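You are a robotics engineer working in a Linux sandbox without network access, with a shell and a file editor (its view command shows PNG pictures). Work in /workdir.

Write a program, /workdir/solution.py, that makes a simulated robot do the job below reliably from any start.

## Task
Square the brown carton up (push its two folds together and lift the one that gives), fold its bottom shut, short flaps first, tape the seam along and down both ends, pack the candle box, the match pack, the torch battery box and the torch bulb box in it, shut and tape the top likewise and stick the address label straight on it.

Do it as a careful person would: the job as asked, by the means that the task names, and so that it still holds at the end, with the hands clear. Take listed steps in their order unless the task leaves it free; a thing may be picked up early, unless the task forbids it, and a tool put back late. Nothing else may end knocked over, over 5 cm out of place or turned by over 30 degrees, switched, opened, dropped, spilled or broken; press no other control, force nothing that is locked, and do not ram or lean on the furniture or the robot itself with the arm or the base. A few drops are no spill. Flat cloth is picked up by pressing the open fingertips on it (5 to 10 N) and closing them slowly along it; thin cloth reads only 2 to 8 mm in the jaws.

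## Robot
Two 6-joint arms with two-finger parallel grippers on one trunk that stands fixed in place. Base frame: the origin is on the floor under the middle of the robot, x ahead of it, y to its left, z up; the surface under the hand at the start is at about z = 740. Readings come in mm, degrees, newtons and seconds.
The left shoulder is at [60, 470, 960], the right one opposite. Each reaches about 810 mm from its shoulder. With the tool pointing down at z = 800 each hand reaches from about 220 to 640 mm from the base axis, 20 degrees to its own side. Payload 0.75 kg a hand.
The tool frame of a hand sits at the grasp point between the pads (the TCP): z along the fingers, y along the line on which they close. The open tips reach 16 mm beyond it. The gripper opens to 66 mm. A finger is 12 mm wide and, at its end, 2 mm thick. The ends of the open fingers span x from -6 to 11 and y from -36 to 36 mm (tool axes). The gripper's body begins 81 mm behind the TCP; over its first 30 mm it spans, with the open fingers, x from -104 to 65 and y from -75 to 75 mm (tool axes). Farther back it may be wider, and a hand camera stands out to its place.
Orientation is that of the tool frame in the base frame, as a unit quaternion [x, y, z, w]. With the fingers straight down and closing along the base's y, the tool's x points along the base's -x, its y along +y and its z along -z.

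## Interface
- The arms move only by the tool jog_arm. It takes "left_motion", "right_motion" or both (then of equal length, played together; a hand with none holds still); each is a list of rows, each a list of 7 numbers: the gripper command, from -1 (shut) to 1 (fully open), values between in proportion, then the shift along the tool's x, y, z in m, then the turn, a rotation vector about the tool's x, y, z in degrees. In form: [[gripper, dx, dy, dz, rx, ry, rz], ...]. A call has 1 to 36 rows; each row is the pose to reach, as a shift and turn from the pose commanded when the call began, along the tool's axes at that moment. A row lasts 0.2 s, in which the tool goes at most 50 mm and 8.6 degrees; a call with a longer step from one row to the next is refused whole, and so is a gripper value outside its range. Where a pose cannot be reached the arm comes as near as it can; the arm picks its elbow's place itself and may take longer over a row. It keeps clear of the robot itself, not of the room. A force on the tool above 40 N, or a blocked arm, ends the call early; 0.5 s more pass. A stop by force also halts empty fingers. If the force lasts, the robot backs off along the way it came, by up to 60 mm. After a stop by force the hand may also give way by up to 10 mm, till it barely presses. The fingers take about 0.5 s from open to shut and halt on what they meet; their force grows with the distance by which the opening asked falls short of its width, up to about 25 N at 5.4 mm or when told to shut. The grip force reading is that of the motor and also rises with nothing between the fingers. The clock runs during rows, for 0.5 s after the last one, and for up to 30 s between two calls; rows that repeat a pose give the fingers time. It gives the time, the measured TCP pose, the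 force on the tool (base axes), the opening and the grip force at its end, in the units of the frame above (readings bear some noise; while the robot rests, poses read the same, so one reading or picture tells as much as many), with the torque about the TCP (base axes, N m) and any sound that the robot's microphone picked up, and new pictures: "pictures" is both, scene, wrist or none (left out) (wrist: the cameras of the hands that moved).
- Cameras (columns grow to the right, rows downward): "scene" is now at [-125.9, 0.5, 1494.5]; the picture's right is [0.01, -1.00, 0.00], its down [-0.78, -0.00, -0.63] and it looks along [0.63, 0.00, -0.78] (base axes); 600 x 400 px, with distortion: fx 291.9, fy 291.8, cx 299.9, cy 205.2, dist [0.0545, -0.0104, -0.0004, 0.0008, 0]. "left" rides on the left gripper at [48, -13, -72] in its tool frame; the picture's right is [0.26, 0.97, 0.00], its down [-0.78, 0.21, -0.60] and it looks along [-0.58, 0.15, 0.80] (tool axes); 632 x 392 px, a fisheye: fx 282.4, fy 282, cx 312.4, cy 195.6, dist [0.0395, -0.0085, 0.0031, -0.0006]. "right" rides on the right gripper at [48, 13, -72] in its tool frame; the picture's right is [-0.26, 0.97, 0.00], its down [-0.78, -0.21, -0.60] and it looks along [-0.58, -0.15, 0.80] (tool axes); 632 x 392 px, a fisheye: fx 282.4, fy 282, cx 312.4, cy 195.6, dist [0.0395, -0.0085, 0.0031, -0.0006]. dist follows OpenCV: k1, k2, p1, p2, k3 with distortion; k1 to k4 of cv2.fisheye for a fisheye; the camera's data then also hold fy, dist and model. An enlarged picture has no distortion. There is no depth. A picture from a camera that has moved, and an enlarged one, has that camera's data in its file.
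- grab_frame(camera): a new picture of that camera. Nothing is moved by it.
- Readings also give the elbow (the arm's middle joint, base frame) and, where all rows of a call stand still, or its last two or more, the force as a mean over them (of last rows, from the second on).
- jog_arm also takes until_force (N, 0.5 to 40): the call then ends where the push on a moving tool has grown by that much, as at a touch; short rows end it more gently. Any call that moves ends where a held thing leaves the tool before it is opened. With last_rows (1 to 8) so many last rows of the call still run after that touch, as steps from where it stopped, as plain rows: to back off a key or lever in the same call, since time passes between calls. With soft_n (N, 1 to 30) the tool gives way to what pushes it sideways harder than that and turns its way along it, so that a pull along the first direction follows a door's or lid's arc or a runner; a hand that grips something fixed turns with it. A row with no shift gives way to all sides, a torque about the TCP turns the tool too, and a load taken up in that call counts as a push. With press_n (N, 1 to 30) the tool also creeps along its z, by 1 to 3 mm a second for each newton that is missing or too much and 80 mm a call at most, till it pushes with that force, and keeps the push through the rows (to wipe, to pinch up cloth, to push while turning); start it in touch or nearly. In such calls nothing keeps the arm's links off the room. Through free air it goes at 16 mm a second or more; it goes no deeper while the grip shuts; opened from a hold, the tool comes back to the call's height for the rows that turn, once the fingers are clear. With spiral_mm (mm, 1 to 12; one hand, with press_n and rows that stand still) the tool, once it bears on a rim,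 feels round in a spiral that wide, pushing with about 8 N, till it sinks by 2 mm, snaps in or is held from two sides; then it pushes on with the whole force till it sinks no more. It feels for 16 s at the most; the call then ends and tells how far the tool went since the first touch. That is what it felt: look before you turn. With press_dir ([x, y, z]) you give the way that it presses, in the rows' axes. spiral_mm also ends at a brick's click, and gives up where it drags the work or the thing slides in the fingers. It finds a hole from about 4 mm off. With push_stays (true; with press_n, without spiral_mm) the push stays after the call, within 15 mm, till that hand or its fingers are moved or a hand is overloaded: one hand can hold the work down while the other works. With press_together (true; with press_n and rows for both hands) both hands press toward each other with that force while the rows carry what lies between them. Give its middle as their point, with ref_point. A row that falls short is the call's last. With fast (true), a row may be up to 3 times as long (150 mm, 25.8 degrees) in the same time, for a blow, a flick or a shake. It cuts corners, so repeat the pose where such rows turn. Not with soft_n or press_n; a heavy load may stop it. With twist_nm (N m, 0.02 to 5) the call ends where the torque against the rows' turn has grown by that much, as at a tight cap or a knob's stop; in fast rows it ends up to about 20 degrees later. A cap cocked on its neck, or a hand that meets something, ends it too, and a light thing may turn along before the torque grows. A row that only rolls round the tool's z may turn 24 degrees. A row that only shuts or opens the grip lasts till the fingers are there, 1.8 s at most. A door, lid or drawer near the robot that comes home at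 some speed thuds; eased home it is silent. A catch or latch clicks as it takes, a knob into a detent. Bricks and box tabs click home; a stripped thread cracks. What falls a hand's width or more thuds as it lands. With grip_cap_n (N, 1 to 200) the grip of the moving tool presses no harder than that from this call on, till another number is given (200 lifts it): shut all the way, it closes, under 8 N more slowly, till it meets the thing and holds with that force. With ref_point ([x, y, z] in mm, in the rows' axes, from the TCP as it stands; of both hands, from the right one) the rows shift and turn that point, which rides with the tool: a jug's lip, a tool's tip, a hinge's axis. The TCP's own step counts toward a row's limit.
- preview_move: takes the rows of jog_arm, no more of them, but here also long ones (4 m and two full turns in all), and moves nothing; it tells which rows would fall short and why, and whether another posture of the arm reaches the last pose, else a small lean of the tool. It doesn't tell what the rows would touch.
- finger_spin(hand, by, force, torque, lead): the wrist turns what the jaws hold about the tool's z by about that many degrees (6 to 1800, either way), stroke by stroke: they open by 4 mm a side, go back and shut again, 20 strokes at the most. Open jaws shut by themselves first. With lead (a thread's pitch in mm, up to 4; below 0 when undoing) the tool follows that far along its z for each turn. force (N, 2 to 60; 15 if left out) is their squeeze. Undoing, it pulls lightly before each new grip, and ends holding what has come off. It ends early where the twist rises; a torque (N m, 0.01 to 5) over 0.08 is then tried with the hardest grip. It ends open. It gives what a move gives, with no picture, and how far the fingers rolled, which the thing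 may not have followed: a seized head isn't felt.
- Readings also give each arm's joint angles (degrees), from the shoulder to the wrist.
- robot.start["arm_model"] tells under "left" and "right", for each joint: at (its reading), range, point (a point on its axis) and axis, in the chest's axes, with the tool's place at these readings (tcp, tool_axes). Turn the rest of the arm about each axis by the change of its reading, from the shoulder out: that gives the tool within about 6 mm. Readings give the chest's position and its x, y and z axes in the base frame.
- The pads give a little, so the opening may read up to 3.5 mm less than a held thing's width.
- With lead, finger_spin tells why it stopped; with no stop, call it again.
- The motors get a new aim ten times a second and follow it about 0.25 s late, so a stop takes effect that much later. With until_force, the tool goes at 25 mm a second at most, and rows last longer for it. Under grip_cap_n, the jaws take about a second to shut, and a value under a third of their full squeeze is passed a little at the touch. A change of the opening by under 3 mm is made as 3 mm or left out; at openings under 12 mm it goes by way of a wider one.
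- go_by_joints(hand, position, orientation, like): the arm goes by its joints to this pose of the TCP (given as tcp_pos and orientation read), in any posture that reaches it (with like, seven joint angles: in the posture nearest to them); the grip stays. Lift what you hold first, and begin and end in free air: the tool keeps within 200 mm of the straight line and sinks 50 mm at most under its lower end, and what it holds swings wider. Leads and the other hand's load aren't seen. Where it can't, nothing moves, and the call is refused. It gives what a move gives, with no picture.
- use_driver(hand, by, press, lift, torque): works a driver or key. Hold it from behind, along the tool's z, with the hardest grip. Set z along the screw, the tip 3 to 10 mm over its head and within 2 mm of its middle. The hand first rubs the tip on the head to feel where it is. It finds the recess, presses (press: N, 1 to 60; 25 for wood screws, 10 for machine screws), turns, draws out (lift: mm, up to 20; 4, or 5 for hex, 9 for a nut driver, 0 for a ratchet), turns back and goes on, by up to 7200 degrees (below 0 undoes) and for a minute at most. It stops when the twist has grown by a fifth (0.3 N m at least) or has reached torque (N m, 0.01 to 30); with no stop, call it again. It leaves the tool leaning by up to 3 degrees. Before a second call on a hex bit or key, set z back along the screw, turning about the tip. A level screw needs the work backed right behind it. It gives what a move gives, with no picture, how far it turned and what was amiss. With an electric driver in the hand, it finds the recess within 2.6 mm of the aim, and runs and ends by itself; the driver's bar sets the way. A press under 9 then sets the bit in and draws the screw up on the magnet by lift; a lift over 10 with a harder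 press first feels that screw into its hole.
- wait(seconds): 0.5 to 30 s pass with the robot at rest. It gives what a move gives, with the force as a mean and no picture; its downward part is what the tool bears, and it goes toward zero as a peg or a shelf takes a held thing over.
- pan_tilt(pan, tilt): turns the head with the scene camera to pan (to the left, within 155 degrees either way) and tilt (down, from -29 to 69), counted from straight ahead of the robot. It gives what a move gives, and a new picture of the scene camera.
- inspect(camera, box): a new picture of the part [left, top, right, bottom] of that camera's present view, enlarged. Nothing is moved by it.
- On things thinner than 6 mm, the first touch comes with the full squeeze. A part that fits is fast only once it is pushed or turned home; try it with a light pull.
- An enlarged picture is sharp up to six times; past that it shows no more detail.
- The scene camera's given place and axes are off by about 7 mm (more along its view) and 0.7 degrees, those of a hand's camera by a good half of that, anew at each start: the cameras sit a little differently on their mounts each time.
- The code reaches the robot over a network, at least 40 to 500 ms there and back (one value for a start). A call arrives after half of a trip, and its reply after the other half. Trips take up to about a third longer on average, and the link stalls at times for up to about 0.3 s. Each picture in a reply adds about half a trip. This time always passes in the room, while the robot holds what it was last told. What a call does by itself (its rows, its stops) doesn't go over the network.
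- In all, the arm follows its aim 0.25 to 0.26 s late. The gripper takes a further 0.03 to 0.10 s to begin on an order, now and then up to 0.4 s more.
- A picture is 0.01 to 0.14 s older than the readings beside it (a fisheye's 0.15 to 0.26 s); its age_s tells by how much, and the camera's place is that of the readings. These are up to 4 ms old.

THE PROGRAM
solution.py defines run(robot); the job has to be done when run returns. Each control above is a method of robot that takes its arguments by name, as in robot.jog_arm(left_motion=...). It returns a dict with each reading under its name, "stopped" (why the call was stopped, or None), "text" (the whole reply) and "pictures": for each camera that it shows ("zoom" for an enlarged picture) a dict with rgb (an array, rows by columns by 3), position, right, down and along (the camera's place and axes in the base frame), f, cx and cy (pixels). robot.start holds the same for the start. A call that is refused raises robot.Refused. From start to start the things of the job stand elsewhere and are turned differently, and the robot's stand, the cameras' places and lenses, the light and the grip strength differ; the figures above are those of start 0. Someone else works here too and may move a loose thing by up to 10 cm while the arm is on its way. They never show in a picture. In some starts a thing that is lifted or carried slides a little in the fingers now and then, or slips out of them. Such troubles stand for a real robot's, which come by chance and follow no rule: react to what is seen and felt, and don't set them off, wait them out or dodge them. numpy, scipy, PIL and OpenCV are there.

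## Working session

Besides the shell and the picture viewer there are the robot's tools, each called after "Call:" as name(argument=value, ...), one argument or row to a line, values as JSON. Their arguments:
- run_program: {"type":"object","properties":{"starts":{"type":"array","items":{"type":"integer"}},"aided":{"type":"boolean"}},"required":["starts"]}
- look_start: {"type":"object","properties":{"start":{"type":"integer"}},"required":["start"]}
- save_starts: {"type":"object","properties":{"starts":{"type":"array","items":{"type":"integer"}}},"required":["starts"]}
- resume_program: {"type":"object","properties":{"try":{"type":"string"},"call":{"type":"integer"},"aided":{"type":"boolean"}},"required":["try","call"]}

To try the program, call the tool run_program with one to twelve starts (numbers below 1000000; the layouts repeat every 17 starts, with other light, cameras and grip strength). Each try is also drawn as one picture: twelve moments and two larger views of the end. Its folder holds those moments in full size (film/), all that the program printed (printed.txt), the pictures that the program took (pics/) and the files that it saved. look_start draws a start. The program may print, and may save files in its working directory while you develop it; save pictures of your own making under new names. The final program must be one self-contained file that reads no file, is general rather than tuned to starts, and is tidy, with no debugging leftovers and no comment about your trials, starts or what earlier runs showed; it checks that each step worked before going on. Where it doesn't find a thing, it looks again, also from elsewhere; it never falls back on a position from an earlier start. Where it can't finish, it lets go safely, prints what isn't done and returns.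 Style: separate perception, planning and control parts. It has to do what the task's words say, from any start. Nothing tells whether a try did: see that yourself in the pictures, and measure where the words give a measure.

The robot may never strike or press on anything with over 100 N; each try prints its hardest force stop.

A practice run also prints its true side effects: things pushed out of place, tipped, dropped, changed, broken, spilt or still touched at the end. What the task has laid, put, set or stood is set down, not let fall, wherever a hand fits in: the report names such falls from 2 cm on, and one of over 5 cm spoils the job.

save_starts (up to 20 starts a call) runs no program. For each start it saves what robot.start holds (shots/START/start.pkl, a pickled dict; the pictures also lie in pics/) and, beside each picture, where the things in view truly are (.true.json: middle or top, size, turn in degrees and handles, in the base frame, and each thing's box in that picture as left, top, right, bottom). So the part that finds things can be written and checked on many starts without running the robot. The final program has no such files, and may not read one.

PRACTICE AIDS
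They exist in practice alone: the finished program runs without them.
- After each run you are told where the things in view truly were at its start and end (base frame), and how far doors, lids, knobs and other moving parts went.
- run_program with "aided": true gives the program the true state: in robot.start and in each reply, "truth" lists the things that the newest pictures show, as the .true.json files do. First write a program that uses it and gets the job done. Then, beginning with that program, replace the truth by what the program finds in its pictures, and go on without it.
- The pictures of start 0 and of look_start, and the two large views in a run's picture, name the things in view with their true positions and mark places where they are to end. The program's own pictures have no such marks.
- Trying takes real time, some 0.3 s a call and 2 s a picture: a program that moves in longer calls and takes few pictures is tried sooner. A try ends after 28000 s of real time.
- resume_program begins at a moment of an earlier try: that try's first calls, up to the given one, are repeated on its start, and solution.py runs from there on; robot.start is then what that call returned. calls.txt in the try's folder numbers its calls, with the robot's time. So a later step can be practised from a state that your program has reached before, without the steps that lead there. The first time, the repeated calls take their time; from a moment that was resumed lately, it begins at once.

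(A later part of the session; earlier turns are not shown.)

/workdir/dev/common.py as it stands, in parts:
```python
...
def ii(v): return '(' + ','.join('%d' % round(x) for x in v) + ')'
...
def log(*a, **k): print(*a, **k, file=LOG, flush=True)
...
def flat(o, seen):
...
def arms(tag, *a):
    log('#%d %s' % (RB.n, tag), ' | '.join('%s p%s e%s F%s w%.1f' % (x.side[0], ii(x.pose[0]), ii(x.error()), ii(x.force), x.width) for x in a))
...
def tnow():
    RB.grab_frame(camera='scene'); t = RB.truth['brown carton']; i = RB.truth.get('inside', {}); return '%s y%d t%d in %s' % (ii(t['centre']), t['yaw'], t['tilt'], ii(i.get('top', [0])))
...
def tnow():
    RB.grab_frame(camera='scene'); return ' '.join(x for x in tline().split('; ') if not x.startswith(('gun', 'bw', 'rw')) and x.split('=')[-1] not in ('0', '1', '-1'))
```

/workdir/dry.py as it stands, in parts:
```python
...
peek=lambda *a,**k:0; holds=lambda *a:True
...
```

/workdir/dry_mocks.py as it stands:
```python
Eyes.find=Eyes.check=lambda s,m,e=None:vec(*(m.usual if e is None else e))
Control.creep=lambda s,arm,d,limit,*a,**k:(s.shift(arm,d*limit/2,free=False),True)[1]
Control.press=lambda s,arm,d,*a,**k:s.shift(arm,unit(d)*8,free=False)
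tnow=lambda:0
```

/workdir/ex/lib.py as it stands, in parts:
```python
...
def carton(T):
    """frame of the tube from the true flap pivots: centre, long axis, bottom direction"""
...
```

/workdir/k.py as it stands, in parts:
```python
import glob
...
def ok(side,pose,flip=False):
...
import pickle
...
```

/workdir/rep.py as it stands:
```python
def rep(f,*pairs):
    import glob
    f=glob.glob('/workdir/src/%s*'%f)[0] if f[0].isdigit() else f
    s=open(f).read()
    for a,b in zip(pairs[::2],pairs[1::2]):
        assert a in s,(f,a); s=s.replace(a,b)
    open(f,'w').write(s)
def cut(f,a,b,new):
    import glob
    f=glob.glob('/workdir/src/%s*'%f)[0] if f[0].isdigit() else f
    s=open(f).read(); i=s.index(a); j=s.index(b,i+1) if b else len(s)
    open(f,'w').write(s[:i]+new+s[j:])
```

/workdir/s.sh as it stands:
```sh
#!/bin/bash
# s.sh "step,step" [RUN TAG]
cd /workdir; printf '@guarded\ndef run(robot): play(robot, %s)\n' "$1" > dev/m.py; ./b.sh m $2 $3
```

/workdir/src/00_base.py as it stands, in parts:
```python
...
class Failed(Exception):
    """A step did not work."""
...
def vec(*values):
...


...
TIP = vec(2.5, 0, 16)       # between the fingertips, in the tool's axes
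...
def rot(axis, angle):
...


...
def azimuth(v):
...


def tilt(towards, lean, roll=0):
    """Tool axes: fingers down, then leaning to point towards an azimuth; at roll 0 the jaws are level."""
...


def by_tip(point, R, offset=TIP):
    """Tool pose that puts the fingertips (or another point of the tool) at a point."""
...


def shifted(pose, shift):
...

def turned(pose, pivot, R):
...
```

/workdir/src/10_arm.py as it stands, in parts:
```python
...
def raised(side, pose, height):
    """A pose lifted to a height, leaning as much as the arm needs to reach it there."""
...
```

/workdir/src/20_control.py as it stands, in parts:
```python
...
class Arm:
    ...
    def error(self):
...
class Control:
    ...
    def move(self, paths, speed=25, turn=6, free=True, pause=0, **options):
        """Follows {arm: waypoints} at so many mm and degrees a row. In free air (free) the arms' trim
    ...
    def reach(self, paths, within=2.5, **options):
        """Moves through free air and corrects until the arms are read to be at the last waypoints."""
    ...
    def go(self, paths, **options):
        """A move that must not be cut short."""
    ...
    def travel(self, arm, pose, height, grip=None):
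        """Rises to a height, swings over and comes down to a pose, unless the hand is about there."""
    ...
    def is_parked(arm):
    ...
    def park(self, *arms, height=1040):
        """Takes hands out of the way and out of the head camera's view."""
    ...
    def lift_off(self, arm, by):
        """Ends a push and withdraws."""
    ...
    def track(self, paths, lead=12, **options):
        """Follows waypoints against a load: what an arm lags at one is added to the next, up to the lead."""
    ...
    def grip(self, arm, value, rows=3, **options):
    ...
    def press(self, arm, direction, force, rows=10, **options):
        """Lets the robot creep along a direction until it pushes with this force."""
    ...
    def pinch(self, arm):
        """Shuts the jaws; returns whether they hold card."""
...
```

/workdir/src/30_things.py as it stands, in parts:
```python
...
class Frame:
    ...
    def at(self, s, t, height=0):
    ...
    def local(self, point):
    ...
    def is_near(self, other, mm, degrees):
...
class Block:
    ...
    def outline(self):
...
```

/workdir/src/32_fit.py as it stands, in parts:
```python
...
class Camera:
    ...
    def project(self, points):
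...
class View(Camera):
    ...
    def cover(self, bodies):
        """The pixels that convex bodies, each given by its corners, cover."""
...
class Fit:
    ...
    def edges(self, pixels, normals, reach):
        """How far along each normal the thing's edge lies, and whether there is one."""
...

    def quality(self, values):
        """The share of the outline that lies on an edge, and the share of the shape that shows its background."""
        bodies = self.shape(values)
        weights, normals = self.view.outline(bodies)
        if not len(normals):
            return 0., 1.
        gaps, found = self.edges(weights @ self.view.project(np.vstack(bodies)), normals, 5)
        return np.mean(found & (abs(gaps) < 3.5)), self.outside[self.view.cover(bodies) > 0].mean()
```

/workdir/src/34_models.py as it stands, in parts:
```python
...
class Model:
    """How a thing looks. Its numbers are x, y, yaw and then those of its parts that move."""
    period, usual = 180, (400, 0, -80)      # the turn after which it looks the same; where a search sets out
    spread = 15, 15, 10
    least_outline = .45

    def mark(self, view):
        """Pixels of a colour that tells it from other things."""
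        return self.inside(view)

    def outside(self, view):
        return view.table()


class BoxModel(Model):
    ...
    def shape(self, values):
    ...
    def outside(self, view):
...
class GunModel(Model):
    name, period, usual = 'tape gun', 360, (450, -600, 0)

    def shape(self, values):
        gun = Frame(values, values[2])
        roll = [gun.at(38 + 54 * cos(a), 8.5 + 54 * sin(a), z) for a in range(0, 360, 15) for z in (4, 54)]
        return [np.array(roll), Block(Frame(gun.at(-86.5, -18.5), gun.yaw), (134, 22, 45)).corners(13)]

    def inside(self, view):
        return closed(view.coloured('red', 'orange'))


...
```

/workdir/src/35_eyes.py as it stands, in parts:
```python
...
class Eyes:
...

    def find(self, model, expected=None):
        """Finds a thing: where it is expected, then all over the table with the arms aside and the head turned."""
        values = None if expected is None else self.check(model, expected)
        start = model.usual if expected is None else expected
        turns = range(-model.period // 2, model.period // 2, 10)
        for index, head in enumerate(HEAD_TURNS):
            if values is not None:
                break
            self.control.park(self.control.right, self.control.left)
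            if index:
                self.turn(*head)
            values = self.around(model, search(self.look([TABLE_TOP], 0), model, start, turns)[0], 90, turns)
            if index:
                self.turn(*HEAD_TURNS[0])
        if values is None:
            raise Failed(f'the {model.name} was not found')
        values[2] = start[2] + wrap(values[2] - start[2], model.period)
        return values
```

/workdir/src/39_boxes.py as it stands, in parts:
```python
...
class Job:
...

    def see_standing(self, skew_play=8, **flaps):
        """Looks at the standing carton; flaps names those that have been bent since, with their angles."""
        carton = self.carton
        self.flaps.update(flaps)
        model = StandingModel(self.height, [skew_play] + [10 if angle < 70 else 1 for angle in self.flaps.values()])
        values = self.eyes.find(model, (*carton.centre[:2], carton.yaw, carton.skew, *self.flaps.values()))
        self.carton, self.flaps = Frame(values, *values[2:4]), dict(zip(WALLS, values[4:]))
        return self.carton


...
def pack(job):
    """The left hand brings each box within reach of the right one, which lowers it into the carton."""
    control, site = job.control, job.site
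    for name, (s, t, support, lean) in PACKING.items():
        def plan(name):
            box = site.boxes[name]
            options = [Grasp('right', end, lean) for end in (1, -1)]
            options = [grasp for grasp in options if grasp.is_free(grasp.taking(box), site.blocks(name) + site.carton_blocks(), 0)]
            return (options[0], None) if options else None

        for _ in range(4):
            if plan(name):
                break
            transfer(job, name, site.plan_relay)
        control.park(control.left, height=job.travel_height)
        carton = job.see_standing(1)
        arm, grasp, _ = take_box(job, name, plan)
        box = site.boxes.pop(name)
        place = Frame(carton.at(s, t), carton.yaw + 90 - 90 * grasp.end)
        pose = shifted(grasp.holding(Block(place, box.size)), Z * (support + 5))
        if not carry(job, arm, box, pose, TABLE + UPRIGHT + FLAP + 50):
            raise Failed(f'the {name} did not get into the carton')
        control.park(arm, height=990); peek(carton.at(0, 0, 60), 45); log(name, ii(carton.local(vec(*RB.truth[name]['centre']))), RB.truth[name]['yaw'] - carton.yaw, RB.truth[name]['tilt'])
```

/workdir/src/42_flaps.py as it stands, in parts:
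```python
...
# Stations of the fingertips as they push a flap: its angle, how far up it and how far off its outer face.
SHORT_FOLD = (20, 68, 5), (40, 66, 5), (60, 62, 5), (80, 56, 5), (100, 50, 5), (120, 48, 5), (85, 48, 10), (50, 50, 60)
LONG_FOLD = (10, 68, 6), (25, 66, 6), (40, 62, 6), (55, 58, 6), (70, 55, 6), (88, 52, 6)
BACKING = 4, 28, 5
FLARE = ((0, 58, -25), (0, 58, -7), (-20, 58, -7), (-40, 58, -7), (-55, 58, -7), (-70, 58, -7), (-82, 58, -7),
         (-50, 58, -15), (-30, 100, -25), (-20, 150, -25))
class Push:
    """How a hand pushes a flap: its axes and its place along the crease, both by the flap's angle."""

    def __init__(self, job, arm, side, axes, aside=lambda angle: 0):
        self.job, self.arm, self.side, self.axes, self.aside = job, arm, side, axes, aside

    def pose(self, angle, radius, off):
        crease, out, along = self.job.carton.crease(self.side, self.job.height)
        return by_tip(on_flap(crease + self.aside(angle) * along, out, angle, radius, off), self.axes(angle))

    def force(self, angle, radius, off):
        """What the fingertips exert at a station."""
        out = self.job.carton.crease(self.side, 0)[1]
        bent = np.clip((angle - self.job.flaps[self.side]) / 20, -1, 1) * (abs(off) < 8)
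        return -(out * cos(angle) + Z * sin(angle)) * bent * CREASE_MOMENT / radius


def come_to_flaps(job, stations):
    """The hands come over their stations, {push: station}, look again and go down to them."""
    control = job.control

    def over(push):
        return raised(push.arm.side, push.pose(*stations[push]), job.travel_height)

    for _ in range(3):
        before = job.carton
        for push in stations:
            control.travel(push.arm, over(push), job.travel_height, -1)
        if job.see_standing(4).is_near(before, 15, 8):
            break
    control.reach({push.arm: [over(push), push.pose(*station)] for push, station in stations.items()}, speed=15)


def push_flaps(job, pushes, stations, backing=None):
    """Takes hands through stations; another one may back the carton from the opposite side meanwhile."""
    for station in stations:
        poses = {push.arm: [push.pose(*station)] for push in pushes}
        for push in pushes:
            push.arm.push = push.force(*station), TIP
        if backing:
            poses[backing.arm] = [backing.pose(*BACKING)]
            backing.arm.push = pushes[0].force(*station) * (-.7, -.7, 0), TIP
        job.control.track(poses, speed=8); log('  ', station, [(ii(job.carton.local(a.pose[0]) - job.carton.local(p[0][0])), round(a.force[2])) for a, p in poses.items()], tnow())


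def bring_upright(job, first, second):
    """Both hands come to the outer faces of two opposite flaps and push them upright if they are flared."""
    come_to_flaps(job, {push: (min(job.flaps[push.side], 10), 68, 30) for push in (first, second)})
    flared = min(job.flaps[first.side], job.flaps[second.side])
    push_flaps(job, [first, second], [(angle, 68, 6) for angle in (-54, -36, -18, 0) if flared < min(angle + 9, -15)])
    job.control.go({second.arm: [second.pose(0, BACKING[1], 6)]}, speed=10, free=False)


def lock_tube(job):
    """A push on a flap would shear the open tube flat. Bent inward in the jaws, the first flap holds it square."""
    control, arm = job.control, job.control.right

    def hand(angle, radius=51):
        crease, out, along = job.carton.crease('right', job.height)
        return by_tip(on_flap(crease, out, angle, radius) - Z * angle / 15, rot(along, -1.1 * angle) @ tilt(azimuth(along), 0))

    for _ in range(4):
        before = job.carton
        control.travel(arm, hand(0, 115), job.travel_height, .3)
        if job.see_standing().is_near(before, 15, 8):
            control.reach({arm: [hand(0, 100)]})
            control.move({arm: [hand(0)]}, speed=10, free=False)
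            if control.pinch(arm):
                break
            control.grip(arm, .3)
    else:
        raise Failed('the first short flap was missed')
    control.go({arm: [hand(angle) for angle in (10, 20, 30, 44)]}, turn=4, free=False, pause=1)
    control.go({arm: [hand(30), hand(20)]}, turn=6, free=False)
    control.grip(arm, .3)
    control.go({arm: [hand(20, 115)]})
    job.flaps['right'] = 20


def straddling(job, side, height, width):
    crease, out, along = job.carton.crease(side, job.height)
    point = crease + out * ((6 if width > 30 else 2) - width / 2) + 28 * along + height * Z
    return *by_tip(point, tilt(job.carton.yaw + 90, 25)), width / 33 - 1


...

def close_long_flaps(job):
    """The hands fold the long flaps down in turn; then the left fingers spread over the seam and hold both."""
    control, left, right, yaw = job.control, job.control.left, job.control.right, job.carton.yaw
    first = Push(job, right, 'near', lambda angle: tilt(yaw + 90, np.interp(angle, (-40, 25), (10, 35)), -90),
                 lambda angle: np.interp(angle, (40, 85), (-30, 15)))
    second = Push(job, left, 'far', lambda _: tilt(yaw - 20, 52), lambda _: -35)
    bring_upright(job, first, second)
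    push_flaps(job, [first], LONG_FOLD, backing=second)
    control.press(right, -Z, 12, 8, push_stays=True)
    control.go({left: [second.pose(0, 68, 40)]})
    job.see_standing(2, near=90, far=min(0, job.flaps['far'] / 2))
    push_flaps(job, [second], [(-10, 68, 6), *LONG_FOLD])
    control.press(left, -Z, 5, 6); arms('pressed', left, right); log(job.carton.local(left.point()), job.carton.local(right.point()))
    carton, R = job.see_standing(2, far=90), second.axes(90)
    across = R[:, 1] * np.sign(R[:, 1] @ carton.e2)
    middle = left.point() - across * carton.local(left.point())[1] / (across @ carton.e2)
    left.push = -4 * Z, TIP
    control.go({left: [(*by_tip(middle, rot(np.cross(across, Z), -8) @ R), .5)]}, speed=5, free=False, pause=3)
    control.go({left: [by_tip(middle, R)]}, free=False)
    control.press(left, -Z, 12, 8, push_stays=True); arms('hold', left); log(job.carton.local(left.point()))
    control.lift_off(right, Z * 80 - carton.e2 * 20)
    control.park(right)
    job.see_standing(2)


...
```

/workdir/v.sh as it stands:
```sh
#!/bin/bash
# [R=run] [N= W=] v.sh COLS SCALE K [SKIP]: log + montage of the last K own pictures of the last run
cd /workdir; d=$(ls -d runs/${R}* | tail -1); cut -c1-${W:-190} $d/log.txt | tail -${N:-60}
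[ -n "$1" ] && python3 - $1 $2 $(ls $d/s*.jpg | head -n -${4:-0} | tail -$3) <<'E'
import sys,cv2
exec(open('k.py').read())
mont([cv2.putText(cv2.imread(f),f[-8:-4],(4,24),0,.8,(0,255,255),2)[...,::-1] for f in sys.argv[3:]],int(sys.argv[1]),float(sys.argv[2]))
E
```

View /workdir/runs/084_start7/s0203.jpg

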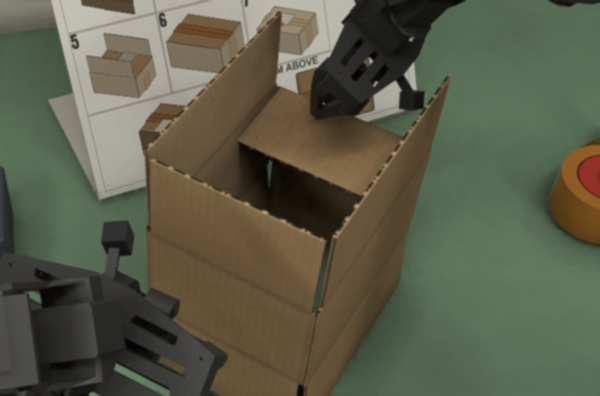

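```bash
cd /workdir && python3 - <<'E'
from rep import *
rep('42','''aside=lambda angle: 0):
        self.job, self.arm, self.side, self.axes, self.aside = job, arm, side, axes, aside
''','''aside=lambda angle: 0, grip=-1):
        self.job, self.arm, self.side, self.axes, self.aside, self.grip = job, arm, side, axes, aside, grip
        self.tip = TIP + Y * 16.5 * (grip + 1)
''','radius, off), self.axes(angle))','radius, off), self.axes(angle), self.tip)',
'job.travel_height, -1)\n        if job.see_standing(4)','job.travel_height, push.grip)\n        if job.see_standing(4)',
'push.force(*station), TIP','push.force(*station), push.tip',
'(60, 62, 5), (80, 56, 5), (100, 50, 5), (120, 48, 5)','(60, 60, 5), (80, 52, 5), (100, 50, 5), (122, 48, 5)')
cut('42','def straddling','def close_long','''def straddling(job, side, height, width, outside):
    """The right hand with a short wall between its fingers, the outer one so far outside it."""
    crease, out, along = job.carton.crease(side, job.height)
    point = crease + out * (outside - width / 2) + 28 * along + height * Z
    return *by_tip(point, tilt(job.carton.yaw + 90, 25)), width / 33 - 1


def crease_short_flap(job, side):
    """The jaws take a wall and its half-folded flap between them and close, after which the flap stays level."""
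    control, arm = job.control, job.control.right
    arm.push = -4 * Z, TIP
    control.go({arm: [straddling(job, side, 0, 66, 17), straddling(job, side, -12, 66, 15), straddling(job, side, -30, 66, 6)]},
               speed=6, free=False); arms('crease', arm)
    if arm.error()[2] > 12:
        raise Failed(f'the fingers did not get round the {side} wall')
    for width in (40, 26, 19):
        control.move({arm: [straddling(job, side, -30, width, 2)]}, speed=8, free=False, pause=1)
    arms('crease', arm); peek(job.carton.at(0, 0, job.height), 60)
    job.flaps[side] = 88


def leave_short_flap(job, side):
    arm = job.control.right
    arm.push = None
    job.control.move({arm: [straddling(job, side, -30, 60, 6)]}, free=False, pause=2)
    job.control.go({arm: [straddling(job, side, 110, 66, 8)]}, speed=15, free=False)


def fold_short_flaps(job):
    """One hand folds a flap while the other keeps the carton from sliding."""
    control, left, right, yaw = job.control, job.control.left, job.control.right, job.carton.yaw
    first = Push(job, right, 'right', lambda _: tilt(yaw + 90, 25), lambda angle: np.interp(angle, (40, 80), (8, 28)), 1)
    second = Push(job, left, 'left', lambda _: tilt(yaw, 46, 180))
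    bring_upright(job, first, second)
    push_flaps(job, [first], SHORT_FOLD[:4], backing=second)
    control.go({left: [second.pose(0, 68, 40)]})
    job.see_standing(4, right=80)
    crease_short_flap(job, 'right')
    job.see_standing(4)
    control.reach({left: [second.pose(0, 68, 20)]})
    push_flaps(job, [second], SHORT_FOLD)
    control.park(left)
    job.see_standing(4, left=70)
    leave_short_flap(job, 'right')
    control.travel(right, straddling(job, 'left', 110, 66, 15), job.travel_height)
    job.see_standing(4)
    control.reach({right: [straddling(job, 'left', height, 66, 15) for height in (110, 45)]}, speed=15)
    crease_short_flap(job, 'left')
    leave_short_flap(job, 'left')


''')
E
python3 dry.py 083 lock_tube fold_short_flaps | cut -c1-250;  ./s.sh "fold_short_flaps, close_long_flaps" 083 lock_tube
```

```text
fold_short_flaps None 36083_start7 167
```

Call:
resume_program(
  try="083_start7",
  call=167,
  aided=true,
)

```text
start 7: the program ran to its end; ended at 579 s after 105 calls; force stops 0; side effects: none; picture: runs/085_start7/film.png
truly, at the start (base frame, mm): brown carton middle [330.0, -265.0, 742.0], turned -90.0 degrees; candle box middle [289.0, 45.0, 758.0], turned -2.0 degrees; brown carton inside top [285.0, -265.0, 823.0], turned -90.0 degrees; match pack middle [525.0, -58.0, 755.0], turned 92.0 degrees; torch battery box middle [397.0, 58.0, 755.0], turned -83.0 degrees; torch bulb box middle [463.0, 220.0, 757.0], turned -5.0 degrees; address label middle [541.0, 89.0, 815.0], turned -95.0 degrees; brown carton left wall middle [330.0, -230.0, 748.0], turned to 2.0 degrees (shut 90.0, open 0.0); brown carton left top flap middle [417.0, -231.0, 748.0], turned to 0.0 degrees (shut 90.0, open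 0.0); brown carton left bottom flap middle [243.0, -230.0, 748.0], turned to 0.0 degrees (shut 90.0, open 0.0); brown carton front top flap middle [421.0, -266.0, 742.0], turned to 0.0 degrees (shut 90.0, open 0.0); brown carton front bottom flap middle [238.0, -265.0, 742.0], turned to 0.0 degrees (shut 90.0, open 0.0); label feeder middle [566.0, 87.0, 777.0], turned -95.0 degrees; brown carton back wall middle [328.0, -425.0, 751.0], turned to 178.0 degrees (shut 90.0, open 0.0); brown carton back top flap middle [420.0, -426.0, 751.0], turned to 0.0 degrees (shut 90.0, open 0.0); brown carton back bottom flap middle [237.0, -425.0, 751.0], turned to 0.0 degrees (shut 90.0, open 0.0)
truly, at the end (base frame, mm): brown carton middle [372.0, -295.0, 871.0], turned -21.0 degrees; candle box middle [299.0, 341.0, 758.0], turned 92.0 degrees; brown carton inside top [401.0, -219.0, 916.0], turned -21.0 degrees; match pack middle [435.0, 321.0, 755.0], turned -81.0 degrees; torch battery box middle [397.0, 58.0, 755.0], turned -83.0 degrees; torch bulb box middle [463.0, 220.0, 757.0], turned -5.0 degrees; address label middle [541.0, 89.0, 815.0], turned -95.0 degrees; brown carton front bottom flap middle [384.0, -265.0, 946.0], turned to 53.4 degrees (shut 90.0, open 0.0); red tape gun middle [442.0, -627.0, 769.0], turned -6.0 degrees; brown carton right bottom flap middle [472.0, -247.0, 914.0], turned to 96.0 degrees (shut 90.0, open 0.0); brown carton front top flap middle [372.0, -295.0, 780.0], turned to 0.5 degrees (shut 90.0, open 0.0); brown carton right wall middle [510.0, -261.0, 871.0], turned to 90.6 degrees (shut 90.0, open 0.0); brown carton left bottom flap middle [330.0, -191.0, 918.0], turned to 89.9 degrees (shut 90.0, open 0.0); brown carton back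 bottom flap middle [418.0, -172.0, 946.0], turned to 53.2 degrees (shut 90.0, open 0.0); brown carton left wall middle [292.0, -176.0, 871.0], turned to 90.6 degrees (shut 90.0, open 0.0); brown carton right top flap middle [510.0, -261.0, 784.0], turned to -0.0 degrees (shut 90.0, open 0.0)
truly, parts that move: brown carton left wall turns from 90 (shut) to 0 (open) degrees: 2 at the start, 2 to 92.3 on the way, 90.6 at the end; brown carton left top flap turns from 90 (shut) to 0 (open) degrees: 0 at the start, 0 to 0 on the way, 0 at the end; brown carton left bottom flap turns from 90 (shut) to 0 (open) degrees: 0 at the start, 0 to 168.3 on the way, 89.9 at the end; brown carton front top flap turns from 90 (shut) to 0 (open) degrees: 0 at the start, -0.8 to 1.3 on the way, 0.5 at the end; brown carton front bottom flap turns from 90 (shut) to 0 (open) degrees: 0 at the start, -3.9 to 90.4 on the way, 53.4 at the end; brown carton back wall turns from 90 (shut) to 0 (open) degrees: 178 at the start, 87.7 to 178 on the way, 87.9 at the end; brown carton back top flap turns from 90 (shut) to 0 (open) degrees: 0 at the start, -0.3 to 9.2 on the way, 0.7 at the end; brown carton back bottom flap turns from 90 (shut) to 0 (open) degrees: 0 at the start, -5.8 to 90.3 on the way, 53.2 at the end
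```

```bash
cd /workdir && W=150 N=80 ./v.sh 4 .5 8
```

```text
   #171 see carton (364,-198,-44,6,-4,19,-1,-3) q0.76 0.04 | bbf=-1; bw=96; carton (301,-249,871) y-44 t90; fbf=0; lw=83; rbf=20; rw=83
   (20, 68, 5) [('(1,-1,1)', 2), ('(1,-1,1)', 1)] carton (303,-253,871) y-44 t90 lw=83 rbf=21
   (40, 66, 5) [('(0,-1,2)', 3), ('(1,2,-1)', 2)] bbf=-2 carton (302,-252,871) y-44 t90 lbf=3 lw=84 rbf=40
   (60, 60, 5) [('(-3,-1,1)', 9), ('(0,1,-1)', -4)] bbf=-5 carton (309,-247,871) y-44 t90 lw=84 rbf=61
   (80, 52, 5) [('(-3,4,9)', 17), ('(0,-3,4)', 1)] bbf=-2 carton (324,-241,871) y-44 t90 lw=87 rbf=72
   #183 see carton (378,-190,-43,3,-11,80,4,-8) q0.74 0.03 | bbf=-2; btf=9; bw=93; carton (324,-241,871) y-44 t90; fbf=1; lbf=1; lw=87; rbf=72; rw=87
#184 crease r p(463,-237,904) e(1,-3,1) F(1,-1,6) w65.7
  !#186 stopped in row 2 (right hand): the held thing left the tool; the commanded pose is now the measured one []
  !#187 stopped in row 2 (right hand): the held thing left the tool; the commanded pose is now the measured one []
#187 crease r p(474,-248,903) e(0,0,0) F(-2,0,0) w18.5
   #188 [] bbf=-1; btf=0; bw=93; carton (320,-251,872) y-40 t90; fbf=0; lbf=1; lw=86; rbf=156; rw=86
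   #189 see carton (376,-193,-40,3,-11,88,0,-3) q0.74 0.04 | bbf=-1; btf=0; bw=93; carton (320,-251,872) y-40 t90; fbf=0; lbf=1; lw=86; rbf=156; rw=86
   (20, 68, 5) [('(-1,-3,1)', -2)] carton (320,-266,874) y-36 t90 lbf=12 lw=84 rbf=156
   (40, 66, 5) [('(-4,-6,0)', 0)] carton (322,-276,872) y-33 t90 lbf=27 lw=84 rbf=156
   (60, 60, 5) [('(0,-6,6)', 6)] carton (322,-276,871) y-33 t90 fbf=-2 lbf=45 lw=84 rbf=156
   (80, 52, 5) [('(5,6,7)', 14)] carton (325,-270,872) y-36 t90 fbf=-3 lbf=73 lw=86 rbf=156
   (100, 50, 5) [('(1,6,-8)', 8)] carton (324,-270,871) y-35 t90 lbf=114 lw=87 rbf=156
   (122, 48, 5) [('(6,7,9)', 10)] carton (323,-269,872) y-35 t90 lbf=114 lw=87 rbf=157
   (85, 48, 10) [('(-6,-7,-6)', -4)] carton (323,-269,872) y-34 t90 lbf=82 lw=87 rbf=157
   (50, 50, 60) [('(-4,0,-6)', -1)] carton (322,-268,872) y-35 t90 lbf=64 lw=87 rbf=157
   #211 see carton (371,-205,-35,2,70,88,-2,-4) q0.90 0.01 | bbf=-1; btf=1; bw=92; carton (322,-268,872) y-35 t90; fbf=-1; ftf=0; lbf=64; rbf=157; rw=
   #215 see carton (371,-205,-35,2,70,88,-2,-3) q0.82 0.01 | bbf=-1; btf=1; bw=92; carton (322,-269,871) y-35 t90; fbf=-1; lbf=64; lw=87; rbf=112; rw=
#218 crease r p(311,-135,903) e(-1,0,-1) F(0,2,6) w65.7
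  !#220 stopped in row 2 (right hand): the held thing left the tool; the commanded pose is now the measured one []
  !#221 stopped in row 2 (right hand): the held thing left the tool; the commanded pose is now the measured one []
#221 crease r p(296,-127,901) e(0,0,0) F(1,1,2) w20.4
   #222 [] bbf=-1; btf=1; bw=92; carton (327,-273,871) y-34 t90; fbf=-1; ftf=0; lbf=168; lw=87; rbf=96
== fold_short_flaps @224
   #227 see carton (368,-202,-34,1,88,88,-2,-4) q0.95 0.03 | bbf=-1; btf=1; bw=92; carton (321,-267,871) y-34 t90; fbf=-1; ftf=0; lbf=95; lw=87; rbf=9
   (10, 68, 6) [('(-1,-1,1)', 0), ('(0,0,-1)', 0)] bbf=6 carton (325,-268,871) y-30 t90 fbf=7 lbf=95 lw=87 rbf=96
   (25, 66, 6) [('(0,1,1)', 6), ('(2,5,-1)', -1)] bbf=10 carton (331,-260,871) y-31 t90 fbf=14 lbf=95 lw=87 rbf=96
   (40, 62, 6) [('(1,-1,-1)', 7), ('(3,7,-1)', -2)] bbf=11 carton (332,-257,871) y-31 t90 fbf=25 lbf=95 lw=87 rbf=96
   (55, 58, 6) [('(-4,3,1)', 4), ('(4,4,0)', -2)] bbf=11 carton (340,-266,871) y-30 t90 fbf=46 lbf=89 lw=89 rbf=96
   (70, 55, 6) [('(-3,1,2)', 8), ('(2,-1,0)', 0)] bbf=7 carton (356,-279,871) y-25 t90 fbf=63 lbf=89 lw=92 rbf=96
   (88, 52, 6) [('(-1,-2,-2)', 9), ('(-3,-8,1)', -3)] carton (370,-293,871) y-22 t90 fbf=87 lbf=89 lw=92 rbf=96
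   #245 see carton (398,-216,-22,-1,88,88,90,-1) q0.67 0.02 | bbf=1; bw=87; carton (372,-291,871) y-22 t90; fbf=90; ftf=0; lbf=90; lw=92; rbf=96; rw=9
   (-10, 68, 6) [('(4,4,1)', -1)] carton (372,-291,871) y-22 t90 fbf=90 lbf=90 lw=92 rbf=96
   (10, 68, 6) [('(-3,-3,0)', 0)] bbf=10 carton (373,-293,871) y-22 t90 fbf=90 lbf=91 lw=92 rbf=96
   (25, 66, 6) [('(-2,-1,2)', 0)] bbf=21 carton (373,-293,871) y-22 t90 fbf=90 lbf=91 lw=92 rbf=96
   (40, 62, 6) [('(3,0,3)', 2)] bbf=35 carton (373,-294,871) y-22 t90 fbf=90 lbf=91 lw=92 rbf=96
   (55, 58, 6) [('(2,1,9)', 10)] bbf=46 carton (373,-294,871) y-22 t90 fbf=90 lbf=91 lw=92 rbf=96
   (70, 55, 6) [('(-1,-2,-2)', 10)] bbf=76 carton (373,-293,871) y-22 t90 fbf=90 lbf=91 lw=92 rbf=96
   (88, 52, 6) [('(-5,-4,0)', 11)] bbf=90 carton (373,-293,871) y-22 t90 fbf=90 lbf=91 lw=92 rbf=96
#260 pressed l p(364,-167,941) e(0,0,0) F(-3,5,8) w0.0 | r p(356,-241,938) e(2,-1,0) F(-3,-1,15) w0.0
[-40.5  26.7 189.8] [-25.2 -29.9 184.8]
   #261 see carton (401,-218,-22,-2,88,88,90,90) q0.40 0.01 | bbf=90; bw=87; carton (373,-293,871) y-22 t90; fbf=90; lbf=91; lw=92; rbf=96; rw=92
   #263 see carton (401,-218,-22,-2,88,88,90,90) q0.40 0.01 | bbf=90; bw=87; carton (373,-293,871) y-22 t90; fbf=90; lbf=91; lw=92; rbf=96; rw=92
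   #268 see carton (401,-221,-22,-1,88,88,90,90) q0.81 0.00 | bbf=53; carton (372,-295,871) y-21 t90; fbf=53; ftf=0; lbf=89; lw=90; gun (442,-627,769)
  !#272 None ["left hand out of reach, approached as far as the arm can: row 20 (row 20: the arm would meet the robot's body; short by 4.0 mm and 0.0 
1829, in run
    def run(robot): play(robot, fold_short_flaps, close_long_flaps)
                    ~~~~^^^^^^^^^^^^^^^^^^^^^^^^^^^^^^^^^^^^^^^^^^^
  File "solution.py", line 1823, in play
    for step in steps: step(job); mark(step.__name__, job)
                       ~~~~^^^^^
  File "solution.py", line 1603, in close_long_flaps
    control.go({left: [(*by_tip(middle, rot(np.cross(across, Z), -8) @ R), .5)]}, speed=5, free=False, pause=3)
    ~~~~~~~~~~^^^^^^^^^^^^^^^^^^^^^^^^^^^^^^^^^^^^^^^^^^^^^^^^^^^^^^^^^^^^^^^^^^^^^^^^^^^^^^^^^^^^^^^^^^^^^^^^^
  File "solution.py", line 320, in go
    raise Failed(f'a move was cut short: {cut}')
<run_path>.Failed: a move was cut short: out of reach
```

```bash
cd /workdir; python3 - <<'E'
from rep import *
cut('32','    def quality',None,'''    def quality(self, values):
        """How much of the outline lies on an edge, counting at least a third of it however much is hidden,
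        and the share of the shape that shows its background."""
        bodies = self.shape(values)
        weights, normals = self.view.outline(bodies)
        if not len(normals):
            return 0., 1.
        pixels = weights @ self.view.project(np.vstack(bodies))
        gaps, found = self.edges(pixels, normals, 5)
        found &= abs(gaps) < 3.5
        in_sight = found | (across(self.inside + self.outside, pixels, normals, vec(-4, 4)).min(axis=1) > .9)
        return found.mean() / max(in_sight.mean(), 1 / 3), self.outside[self.view.cover(bodies) > 0].mean()
''')
rep('34','least_outline = .45','least_outline = .65',"360, (450, -600, 0)\n","360, (450, -600, 0)\n    least_outline = .5\n")
rep('35','''    def find(self, model, expected=None):
        """Finds a thing: where it is expected, then all over the table with the arms aside and the head turned."""''','''    def find(self, model, expected=None, held=False):
        """Finds a thing: where it is expected, then all over the table with the head turned and,
        unless they hold it, the hands aside."""''','''            self.control.park(self.control.right, self.control.left)
            if index:''','''            if not held:
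                self.control.park(self.control.right, self.control.left)
            if index:''')
rep('39','def see_standing(self, skew_play=8, **flaps):','def see_standing(self, held=False, **flaps):','[skew_play] +','[5] +','*self.flaps.values()))','*self.flaps.values()), held)','see_standing(1)','see_standing()')
cut('42','def come_to_flaps','def push_flaps','''class Fork(Push):
    """A hand that has a flap between its jaws and turns with it; it leans along the crease."""

    def __init__(self, job, arm, side, lean=0, aside=0):
        def axes(angle):
            _, out, along = job.carton.crease(side, 0)
            return rot(np.cross(out, Z), 1.1 * angle) @ tilt(azimuth(along), lean)

        super().__init__(job, arm, side, axes, aside)
        self.grip = .5


def come_to_flaps(job, stations):
    """The hands come over their stations, {push: station}, look again and go down to them."""
    control = job.control

    def over(push):
        return raised(push.arm.side, push.pose(*stations[push]), job.travel_height)

    for _ in range(4):
        before = job.carton
        for push in stations:
            control.travel(push.arm, over(push), job.travel_height, push.grip)
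        if job.see_standing().is_near(before, 15, 8):
            break
    for push in stations:
        if control.is_parked(push.arm):
            control.travel(push.arm, over(push), job.travel_height)
    control.reach({push.arm: [over(push), push.pose(*station)] for push, station in stations.items()}, speed=15)


def pinch_flap(job, fork, radius):
    control, arm = job.control, fork.arm
    for _ in range(3):
        come_to_flaps(job, {fork: (job.flaps[fork.side], 100, 0)})
        control.move({arm: [fork.pose(job.flaps[fork.side], radius, 0)]}, speed=10, free=False)
        if control.pinch(arm):
            return
        control.grip(arm, fork.grip)
    raise Failed(f'the {fork.side} flap was missed')


''')
cut('42','def push_flaps','def straddling','''def push_flaps(job, pushes, stations, backing=None):
    """Takes hands through stations; another arm may back the carton from the opposite side meanwhile."""
    backed = {backing: [backing.goal]} if backing else {}
    for station in stations:
        poses = {push.arm: [push.pose(*station)] for push in pushes}
        for push in pushes:
            push.arm.push = push.force(*station), push.tip
        if backing:
            backing.push = pushes[0].force(*station) * (-.7, -.7, 0), TIP
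        job.control.track(poses | backed, speed=8); log('  ', station, [(ii(job.carton.local(a.pose[0]) - job.carton.local(p[0][0])), round(a.force[2])) for a, p in (poses | backed).items()], tnow())


def lock_tube(job):
    """A push on a flap would shear the open tube flat. Bent inward in the jaws, the first flap holds it square."""
    control, arm = job.control, job.control.right
    fork = Fork(job, arm, 'right')
    pinch_flap(job, fork, 51)
    control.go({arm: [shifted(fork.pose(angle, 51, 0), Z * -angle / 15) for angle in (10, 20, 30, 44, 44, 44, 30, 20)]},
               turn=4, free=False)
    control.grip(arm, .3)
    control.go({arm: [fork.pose(20, 115, 0)]})
    job.flaps['right'] = 20


''')
cut('42','def fold_short_flaps',None,'''def fold_short_flaps(job):
    """One hand folds a flap while the other keeps the carton from sliding."""
    control, left, right = job.control, job.control.left, job.control.right
    first = Push(job, right, 'right', lambda _: tilt(job.carton.yaw + 90, 25), 28, grip=1)
    second = Push(job, left, 'left', lambda _: tilt(job.carton.yaw, 46, 180), 10)
    come_to_flaps(job, {first: (min(job.flaps['right'], 10), 68, 30), second: (0, 68, 30)})
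    control.go({left: [second.pose(0, 28, 14), second.pose(4, 28, 5)]}, speed=10, free=False)
    push_flaps(job, [first], SHORT_FOLD[:4], backing=left)
    control.go({left: [second.pose(0, 68, 40)]})
    job.see_standing(held=True, right=80)
    crease_short_flap(job, 'right')
    job.see_standing(held=True)
    job.flaps['left'] = 0
    control.reach({left: [second.pose(0, 68, 20)]})
    push_flaps(job, [second], SHORT_FOLD)
    control.park(left)
    job.see_standing(held=True, left=70)
    leave_short_flap(job, 'right')
    control.travel(right, straddling(job, 'left', 110, 66, 15), job.travel_height)
    job.see_standing(held=True)
    control.reach({right: [straddling(job, 'left', height, 66, 15) for height in (110, 45)]}, speed=15)
    crease_short_flap(job, 'left')
    leave_short_flap(job, 'left')


def close_long_flaps(job):
    """The left jaws keep the carton at the work place by its far flap while the right hand folds the near one.
    Then the left fingers fold the far flap, spread over the seam and hold both."""
    control, left, right = job.control, job.control.left, job.control.right
    fork = Fork(job, left, 'far', 52, -42)
    first = Push(job, right, 'near', lambda angle: tilt(job.carton.yaw + 90, np.interp(angle, (-40, 25), (10, 35)), -90), 8)
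    second = Push(job, left, 'far', lambda _: tilt(job.carton.yaw - 20, 52), -35)
    control.park(right)
    pinch_flap(job, fork, 56)
    control.go({left: [fork.pose(job.flaps['far'] * share, 56, 0) for share in (.75, .5, .25, 0)]}, turn=4, free=False)
    job.carton = job.site.work
    control.reach({left: [fork.pose(0, 56, 0)]}, speed=6, turn=2)
    job.flaps['far'], flared = 0, job.flaps['near']
    control.travel(right, first.pose(flared, 68, 40), job.travel_height, -1)
    job.see_standing(held=True)
    push_flaps(job, [first], [(angle, 68, 6) for angle in np.arange(flared - 5, 0, 18)] + [*LONG_FOLD], backing=left)
    control.press(right, -Z, 12, 8, push_stays=True)
    control.grip(left, 1)
    control.go({left: [fork.pose(0, 105, 0), (*second.pose(0, 105, 50), -1), second.pose(0, 64, 50)]}, speed=15)
    job.see_standing(held=True, near=90)
    push_flaps(job, [second], [(-10, 68, 6), *LONG_FOLD])
    control.press(left, -Z, 5, 6); arms('pressed', left, right); log(job.carton.local(left.point()), job.carton.local(right.point()))
    carton, R = job.see_standing(held=True, far=90), second.axes(90)
    across = R[:, 1] * np.sign(R[:, 1] @ carton.e2)
    middle = left.point() - across * carton.local(left.point())[1] / (across @ carton.e2)
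    left.push = -4 * Z, TIP
    control.go({left: [(*by_tip(middle, rot(np.cross(across, Z), -8) @ R), .5)]}, speed=5, free=False, pause=3)
    control.go({left: [by_tip(middle, R)]}, free=False)
    control.press(left, -Z, 12, 8, push_stays=True); arms('hold', left); log(job.carton.local(left.point()))
    control.lift_off(right, Z * 80 - carton.e2 * 20)
    control.park(right)
    job.see_standing(held=True)


def flare(job):
    """Bends both long top flaps outward at once, so that a hand fits between them."""
    control, yaw = job.control, job.carton.yaw
    pushes = [Push(job, control.right, 'near', lambda _: tilt(yaw + 90, 25)),
              Push(job, control.left, 'far', lambda _: tilt(yaw - 12, 45))]
    come_to_flaps(job, dict.fromkeys(pushes, FLARE[0]))
    push_flaps(job, pushes, FLARE[1:])
    control.park(control.right, control.left)
    job.see_standing(near=-42, far=-42)
''')
rep('42','aside=lambda angle: 0, grip','aside=0, grip','self.aside(angle)','self.aside','BACKING = 4, 28, 5\n','','its axes and its place along the crease, both by the flap\'s angle','its axes by the flap\'s angle, and its place along the crease')
E
python3 dry.py 083 lock_tube fold_short_flaps,close_long_flaps | cut -c1-250;  ./s.sh "lock_tube, fold_short_flaps, close_long_flaps" 082 stand_up
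```

```text
Traceback (most recent call last):
  File "/workdir/dry.py", line 37, in <module>
    try: print(step,globals()[step](job),RB.n)
                    ~~~~~~~~~~~~~~~^^^^^
  File "<string>", line 131, in fold_short_flaps
  File "<string>", line 55, in come_to_flaps
  File "<string>", line 39, in see_standing
TypeError: <lambda>() takes from 2 to 3 positional arguments but 4 were given
082_start7 156
```

Call:
resume_program(
  try="082_start7",
  call=156,
  aided=true,
)

```text
start 7: the program ran to its end; ended at 565 s after 117 calls; force stops 0; side effects: gp carton back bottom is still touched; gp carton front bottom is still touched; picture: runs/086_start7/film.png
truly, at the start (base frame, mm): brown carton middle [330.0, -265.0, 742.0], turned -90.0 degrees; candle box middle [289.0, 45.0, 758.0], turned -2.0 degrees; brown carton inside top [285.0, -265.0, 823.0], turned -90.0 degrees; match pack middle [525.0, -58.0, 755.0], turned 92.0 degrees; torch battery box middle [397.0, 58.0, 755.0], turned -83.0 degrees; torch bulb box middle [463.0, 220.0, 757.0], turned -5.0 degrees; address label middle [541.0, 89.0, 815.0], turned -95.0 degrees; brown carton left wall middle [330.0, -230.0, 748.0], turned to 2.0 degrees (shut 90.0, open 0.0); brown carton left top flap middle [417.0, -231.0, 748.0], turned to 0.0 degrees (shut 90.0, open 0.0); brown carton left bottom flap middle [243.0, -230.0, 748.0], turned to 0.0 degrees (shut 90.0, open 0.0); brown carton front top flap middle [421.0, -266.0, 742.0], turned to 0.0 degrees (shut 90.0, open 0.0); brown carton front bottom flap middle [238.0, -265.0, 742.0], turned to 0.0 degrees (shut 90.0, open 0.0); label feeder middle [566.0, 87.0, 777.0], turned -95.0 degrees; brown carton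 back wall middle [328.0, -425.0, 751.0], turned to 178.0 degrees (shut 90.0, open 0.0); brown carton back top flap middle [420.0, -426.0, 751.0], turned to 0.0 degrees (shut 90.0, open 0.0); brown carton back bottom flap middle [237.0, -425.0, 751.0], turned to 0.0 degrees (shut 90.0, open 0.0)
truly, at the end (base frame, mm): brown carton middle [312.0, -246.0, 871.0], turned -40.0 degrees; candle box middle [299.0, 341.0, 758.0], turned 92.0 degrees; brown carton inside top [365.0, -183.0, 916.0], turned -40.0 degrees; match pack middle [435.0, 321.0, 755.0], turned -81.0 degrees; torch battery box middle [397.0, 58.0, 755.0], turned -83.0 degrees; torch bulb box middle [463.0, 220.0, 757.0], turned -5.0 degrees; address label middle [541.0, 89.0, 815.0], turned -95.0 degrees; brown carton left bottom flap middle [308.0, -137.0, 918.0], turned to 90.1 degrees (shut 90.0, open 0.0); brown carton back bottom flap middle [396.0, -156.0, 922.0], turned to 90.3 degrees (shut 90.0, open 0.0); brown carton front bottom flap middle [338.0, -215.0, 922.0], turned to 90.3 degrees (shut 90.0, open 0.0); brown carton left wall middle [278.0, -110.0, 871.0], turned to 87.8 degrees (shut 90.0, open 0.0); brown carton back wall middle [422.0, -125.0, 871.0], turned to 92.2 degrees (shut 90.0, open 0.0); brown carton right bottom flap middle [426.0, -233.0, 914.0], turned to 96.2 degrees (shut 90.0, open 0.0); brown carton left top flap middle [278.0, -109.0, 784.0], turned to -0.0 degrees (shut 90.0, open 0.0); brown carton right wall middle [456.0, -260.0, 871.0], turned to 87.8 degrees (shut 90.0, open 0.0); brown carton back top flap middle [421.0, -126.0, 780.0], turned to 2.7 degrees (shut 90.0, open 0.0)
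truly, parts that move: brown carton left wall turns from 90 (shut) to 0 (open) degrees: 2 at the start, 2 to 88.4 on the way, 87.8 at the end; brown carton left top flap turns from 90 (shut) to 0 (open) degrees: 0 at the start, 0 to 0 on the way, -0 at the end; brown carton left bottom flap turns from 90 (shut) to 0 (open) degrees: 0 at the start, 0 to 155.2 on the way, 90.1 at the end; brown carton front top flap turns from 90 (shut) to 0 (open) degrees: 0 at the start, 0 to 9.3 on the way, 7.9 at the end; brown carton front bottom flap turns from 90 (shut) to 0 (open) degrees: 0 at the start, -3.4 to 90.3 on the way, 90.3 at the end; brown carton back wall turns from 90 (shut) to 0 (open) degrees: 178 at the start, 91.6 to 178 on the way, 92.2 at the end; brown carton back top flap turns from 90 (shut) to 0 (open) degrees: 0 at the start, 0 to 3 on the way, 2.7 at the end; brown carton back bottom flap turns from 90 (shut) to 0 (open) degrees: 0 at the start, -3.9 to 90.3 on the way, 90.3 at the end
```

```bash
cd /workdir && W=130 N=80 ./v.sh 4 .5 8 | grep -v "held thing"
```

```text
   #158 see carton (363,-197,-44,6,-4,-2,-1,-2) q0.91 0.04 | bbf=-1; btf=0; bw=96; carton (300,-249,871) y-44 t90; fbf=0; lw=83; r
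#162 pinch r p(450,-277,984) e(-1,2,-1) F(4,2,7) w2.6
== lock_tube @165
   #169 see carton (364,-197,-44,6,-4,17,-1,-3) q0.94 0.04 | bbf=-1; bw=96; carton (301,-248,871) y-44 t90; fbf=0; lw=83; rbf=18; 
   (20, 68, 5) [('(1,2,2)', 2), ('(2,-1,2)', 1)] carton (304,-252,871) y-44 t90 lw=83 rbf=21
   (40, 66, 5) [('(-3,-2,1)', 3), ('(1,2,-2)', -2)] carton (301,-254,871) y-43 t90 lbf=3 lw=84 rbf=41
   (60, 60, 5) [('(-3,1,2)', 10), ('(0,0,2)', -6)] bbf=-3 carton (304,-254,871) y-43 t90 lbf=2 lw=85 rbf=60
   (80, 52, 5) [('(-3,0,-3)', 8), ('(-1,0,-2)', 1)] carton (311,-260,871) y-43 t90 lw=87 rbf=85
   #181 see carton (368,-203,-43,2,-4,80,-1,-3) q0.95 0.04 | bbf=-1; btf=1; bw=92; carton (310,-260,871) y-43 t90; fbf=0; lbf=1; l
#182 crease r p(451,-250,905) e(0,-2,2) F(2,0,7) w65.7
#185 crease r p(461,-261,903) e(0,0,0) F(-1,0,1) w17.6
   #186 [] bbf=-1; btf=0; bw=92; carton (304,-266,871) y-41 t90; fbf=0; lbf=1; lw=87; rbf=157; rw=87
   #187 see carton (360,-208,-41,2,-5,88,-1,-3) q0.95 0.04 | bbf=-1; btf=0; bw=92; carton (304,-266,871) y-41 t90; fbf=0; lbf=1; l
   (20, 68, 5) [('(-1,3,1)', -2)] carton (301,-279,874) y-37 t90 lbf=11 lw=83 rbf=157
   (40, 66, 5) [('(-3,-8,-1)', 0)] carton (303,-285,875) y-36 t90 lbf=29 lw=83 rbf=157
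   (60, 60, 5) [('(-4,-9,4)', 5)] carton (303,-287,871) y-35 t90 fbf=-3 lbf=46 lw=83 rbf=157
   (80, 52, 5) [('(4,6,2)', 10)] carton (307,-281,872) y-38 t90 fbf=-2 lbf=77 lw=87 rbf=157
   (100, 50, 5) [('(1,8,-7)', 7)] carton (305,-278,871) y-38 t90 lbf=112 lw=87 rbf=157
   (122, 48, 5) [('(7,5,9)', 13)] carton (305,-279,871) y-37 t90 lbf=115 lw=87 rbf=157
   (85, 48, 10) [('(-5,-4,-2)', -5)] carton (305,-279,871) y-37 t90 lbf=81 lw=87 rbf=157
   (50, 50, 60) [('(-5,-2,-7)', -1)] carton (305,-279,871) y-37 t90 lbf=64 lw=87 rbf=157
   #209 see carton (356,-217,-38,2,70,88,-2,-3) q0.95 0.01 | bbf=-1; btf=1; bw=92; carton (305,-279,871) y-37 t90; fbf=-1; ftf=0; 
   #213 see carton (357,-218,-38,2,70,88,-2,-3) q0.95 0.01 | bbf=-1; btf=1; bw=92; carton (305,-279,871) y-38 t90; fbf=-1; lbf=64;
#215 crease r p(299,-144,903) e(-1,1,0) F(0,2,6) w65.9
#218 crease r p(285,-135,902) e(0,0,0) F(1,2,0) w19.6
   #219 [] bbf=-1; btf=1; bw=92; carton (306,-281,871) y-37 t90; fbf=-1; ftf=0; lbf=155; lw=87; rbf=96
== fold_short_flaps @221
   #224 see carton (353,-217,-37,1,88,88,-2,-3) q1.00 0.03 | bbf=-1; btf=1; bw=92; carton (303,-280,871) y-36 t90; fbf=-1; lbf=95;
#228 pinch l p(363,-119,990) e(0,-2,1) F(0,1,2) w2.6
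   #233 see carton (354,-189,-42,2,88,88,-2,-2) q0.96 0.03 | btf=1; bw=92; carton (297,-246,872) y-42 t90; fbf=-1; ftf=0; lbf=92; 
   (np.float64(-6.670733233167976), 68, 6) [('(0,-2,-1)', -3), ('(1,2,0)', -1)] carton (299,-244,871) y-42 t90 lbf=92 lw=87 rbf=96
   (10, 68, 6) [('(-1,1,1)', 6), ('(-2,0,0)', 0)] carton (298,-245,872) y-42 t90 fbf=6 lbf=92 lw=87 rbf=96
   (25, 66, 6) [('(2,0,-1)', 7), ('(3,6,0)', 0)] bbf=2 carton (308,-242,871) y-41 t90 fbf=13 lbf=92 lw=87 rbf=96
   (40, 62, 6) [('(0,-2,-1)', 2), ('(4,12,0)', 0)] bbf=3 btf=3 carton (316,-240,871) y-40 t90 fbf=20 lbf=92 lw=87 rbf=96
   (55, 58, 6) [('(-1,1,3)', 4), ('(5,10,0)', 0)] bbf=3 carton (316,-241,871) y-40 t90 fbf=38 lbf=92 lw=87 rbf=96
   (70, 55, 6) [('(0,1,1)', 10), ('(6,2,0)', 0)] bbf=3 carton (311,-247,871) y-40 t90 fbf=62 ftf=6 lbf=92 lw=87 rbf=96
   (88, 52, 6) [('(-1,1,0)', 10), ('(4,-1,1)', 0)] carton (308,-251,871) y-40 t90 fbf=84 ftf=9 lbf=89 lw=88 rbf=96
   #251 see carton (370,-183,-40,4,88,88,90,5) q0.91 0.02 | bbf=1; bw=91; carton (310,-248,871) y-40 t90; fbf=90; ftf=7; lbf=90; l
   (-10, 68, 6) [('(4,15,-4)', -1)] carton (310,-248,871) y-40 t90 fbf=90 ftf=7 lbf=90 lw=88 rbf=96
   (10, 68, 6) [('(-2,-6,2)', -2)] bbf=6 carton (310,-248,871) y-40 t90 fbf=90 ftf=7 lbf=90 lw=88 rbf=96
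   (25, 66, 6) [('(3,0,4)', 1)] bbf=14 carton (310,-248,871) y-40 t90 fbf=90 ftf=7 lbf=90 lw=87 rbf=96
   (40, 62, 6) [('(4,13,3)', 9)] bbf=17 carton (310,-248,871) y-40 t90 fbf=90 ftf=7 lbf=90 lw=87 rbf=96
   (55, 58, 6) [('(10,15,1)', 7)] bbf=34 carton (309,-249,871) y-40 t90 fbf=90 ftf=8 lbf=90 lw=87 rbf=96
   (70, 55, 6) [('(7,-5,-1)', 6)] bbf=77 carton (309,-249,871) y-40 t90 fbf=90 ftf=8 lbf=90 lw=87 rbf=96
   (88, 52, 6) [('(-5,-13,0)', 4)] bbf=90 carton (309,-249,871) y-40 t90 fbf=90 ftf=8 lbf=90 lw=87 rbf=96
#266 pressed l p(350,-139,941) e(0,0,0) F(4,-9,8) w0.0 | r p(331,-217,938) e(1,1,0) F(0,0,15) w0.0
[-33.4  14.5 189.8] [ -4.9 -41.8 184.7]
   #267 see carton (365,-188,-40,3,88,88,90,90) q0.76 0.03 | bbf=90; bw=92; carton (309,-249,871) y-40 t90; fbf=90; ftf=8; lbf=90;
#270 hold l p(336,-148,941) e(0,0,0) F(1,-4,11) w49.1
[-37.6   6.3 189.7]
   #273 see carton (371,-183,-41,3,88,88,90,90) q0.94 0.02 | bbf=90; btf=2; bw=92; carton (312,-246,871) y-40 t90; fbf=90; lbf=90;
== close_long_flaps @273
```

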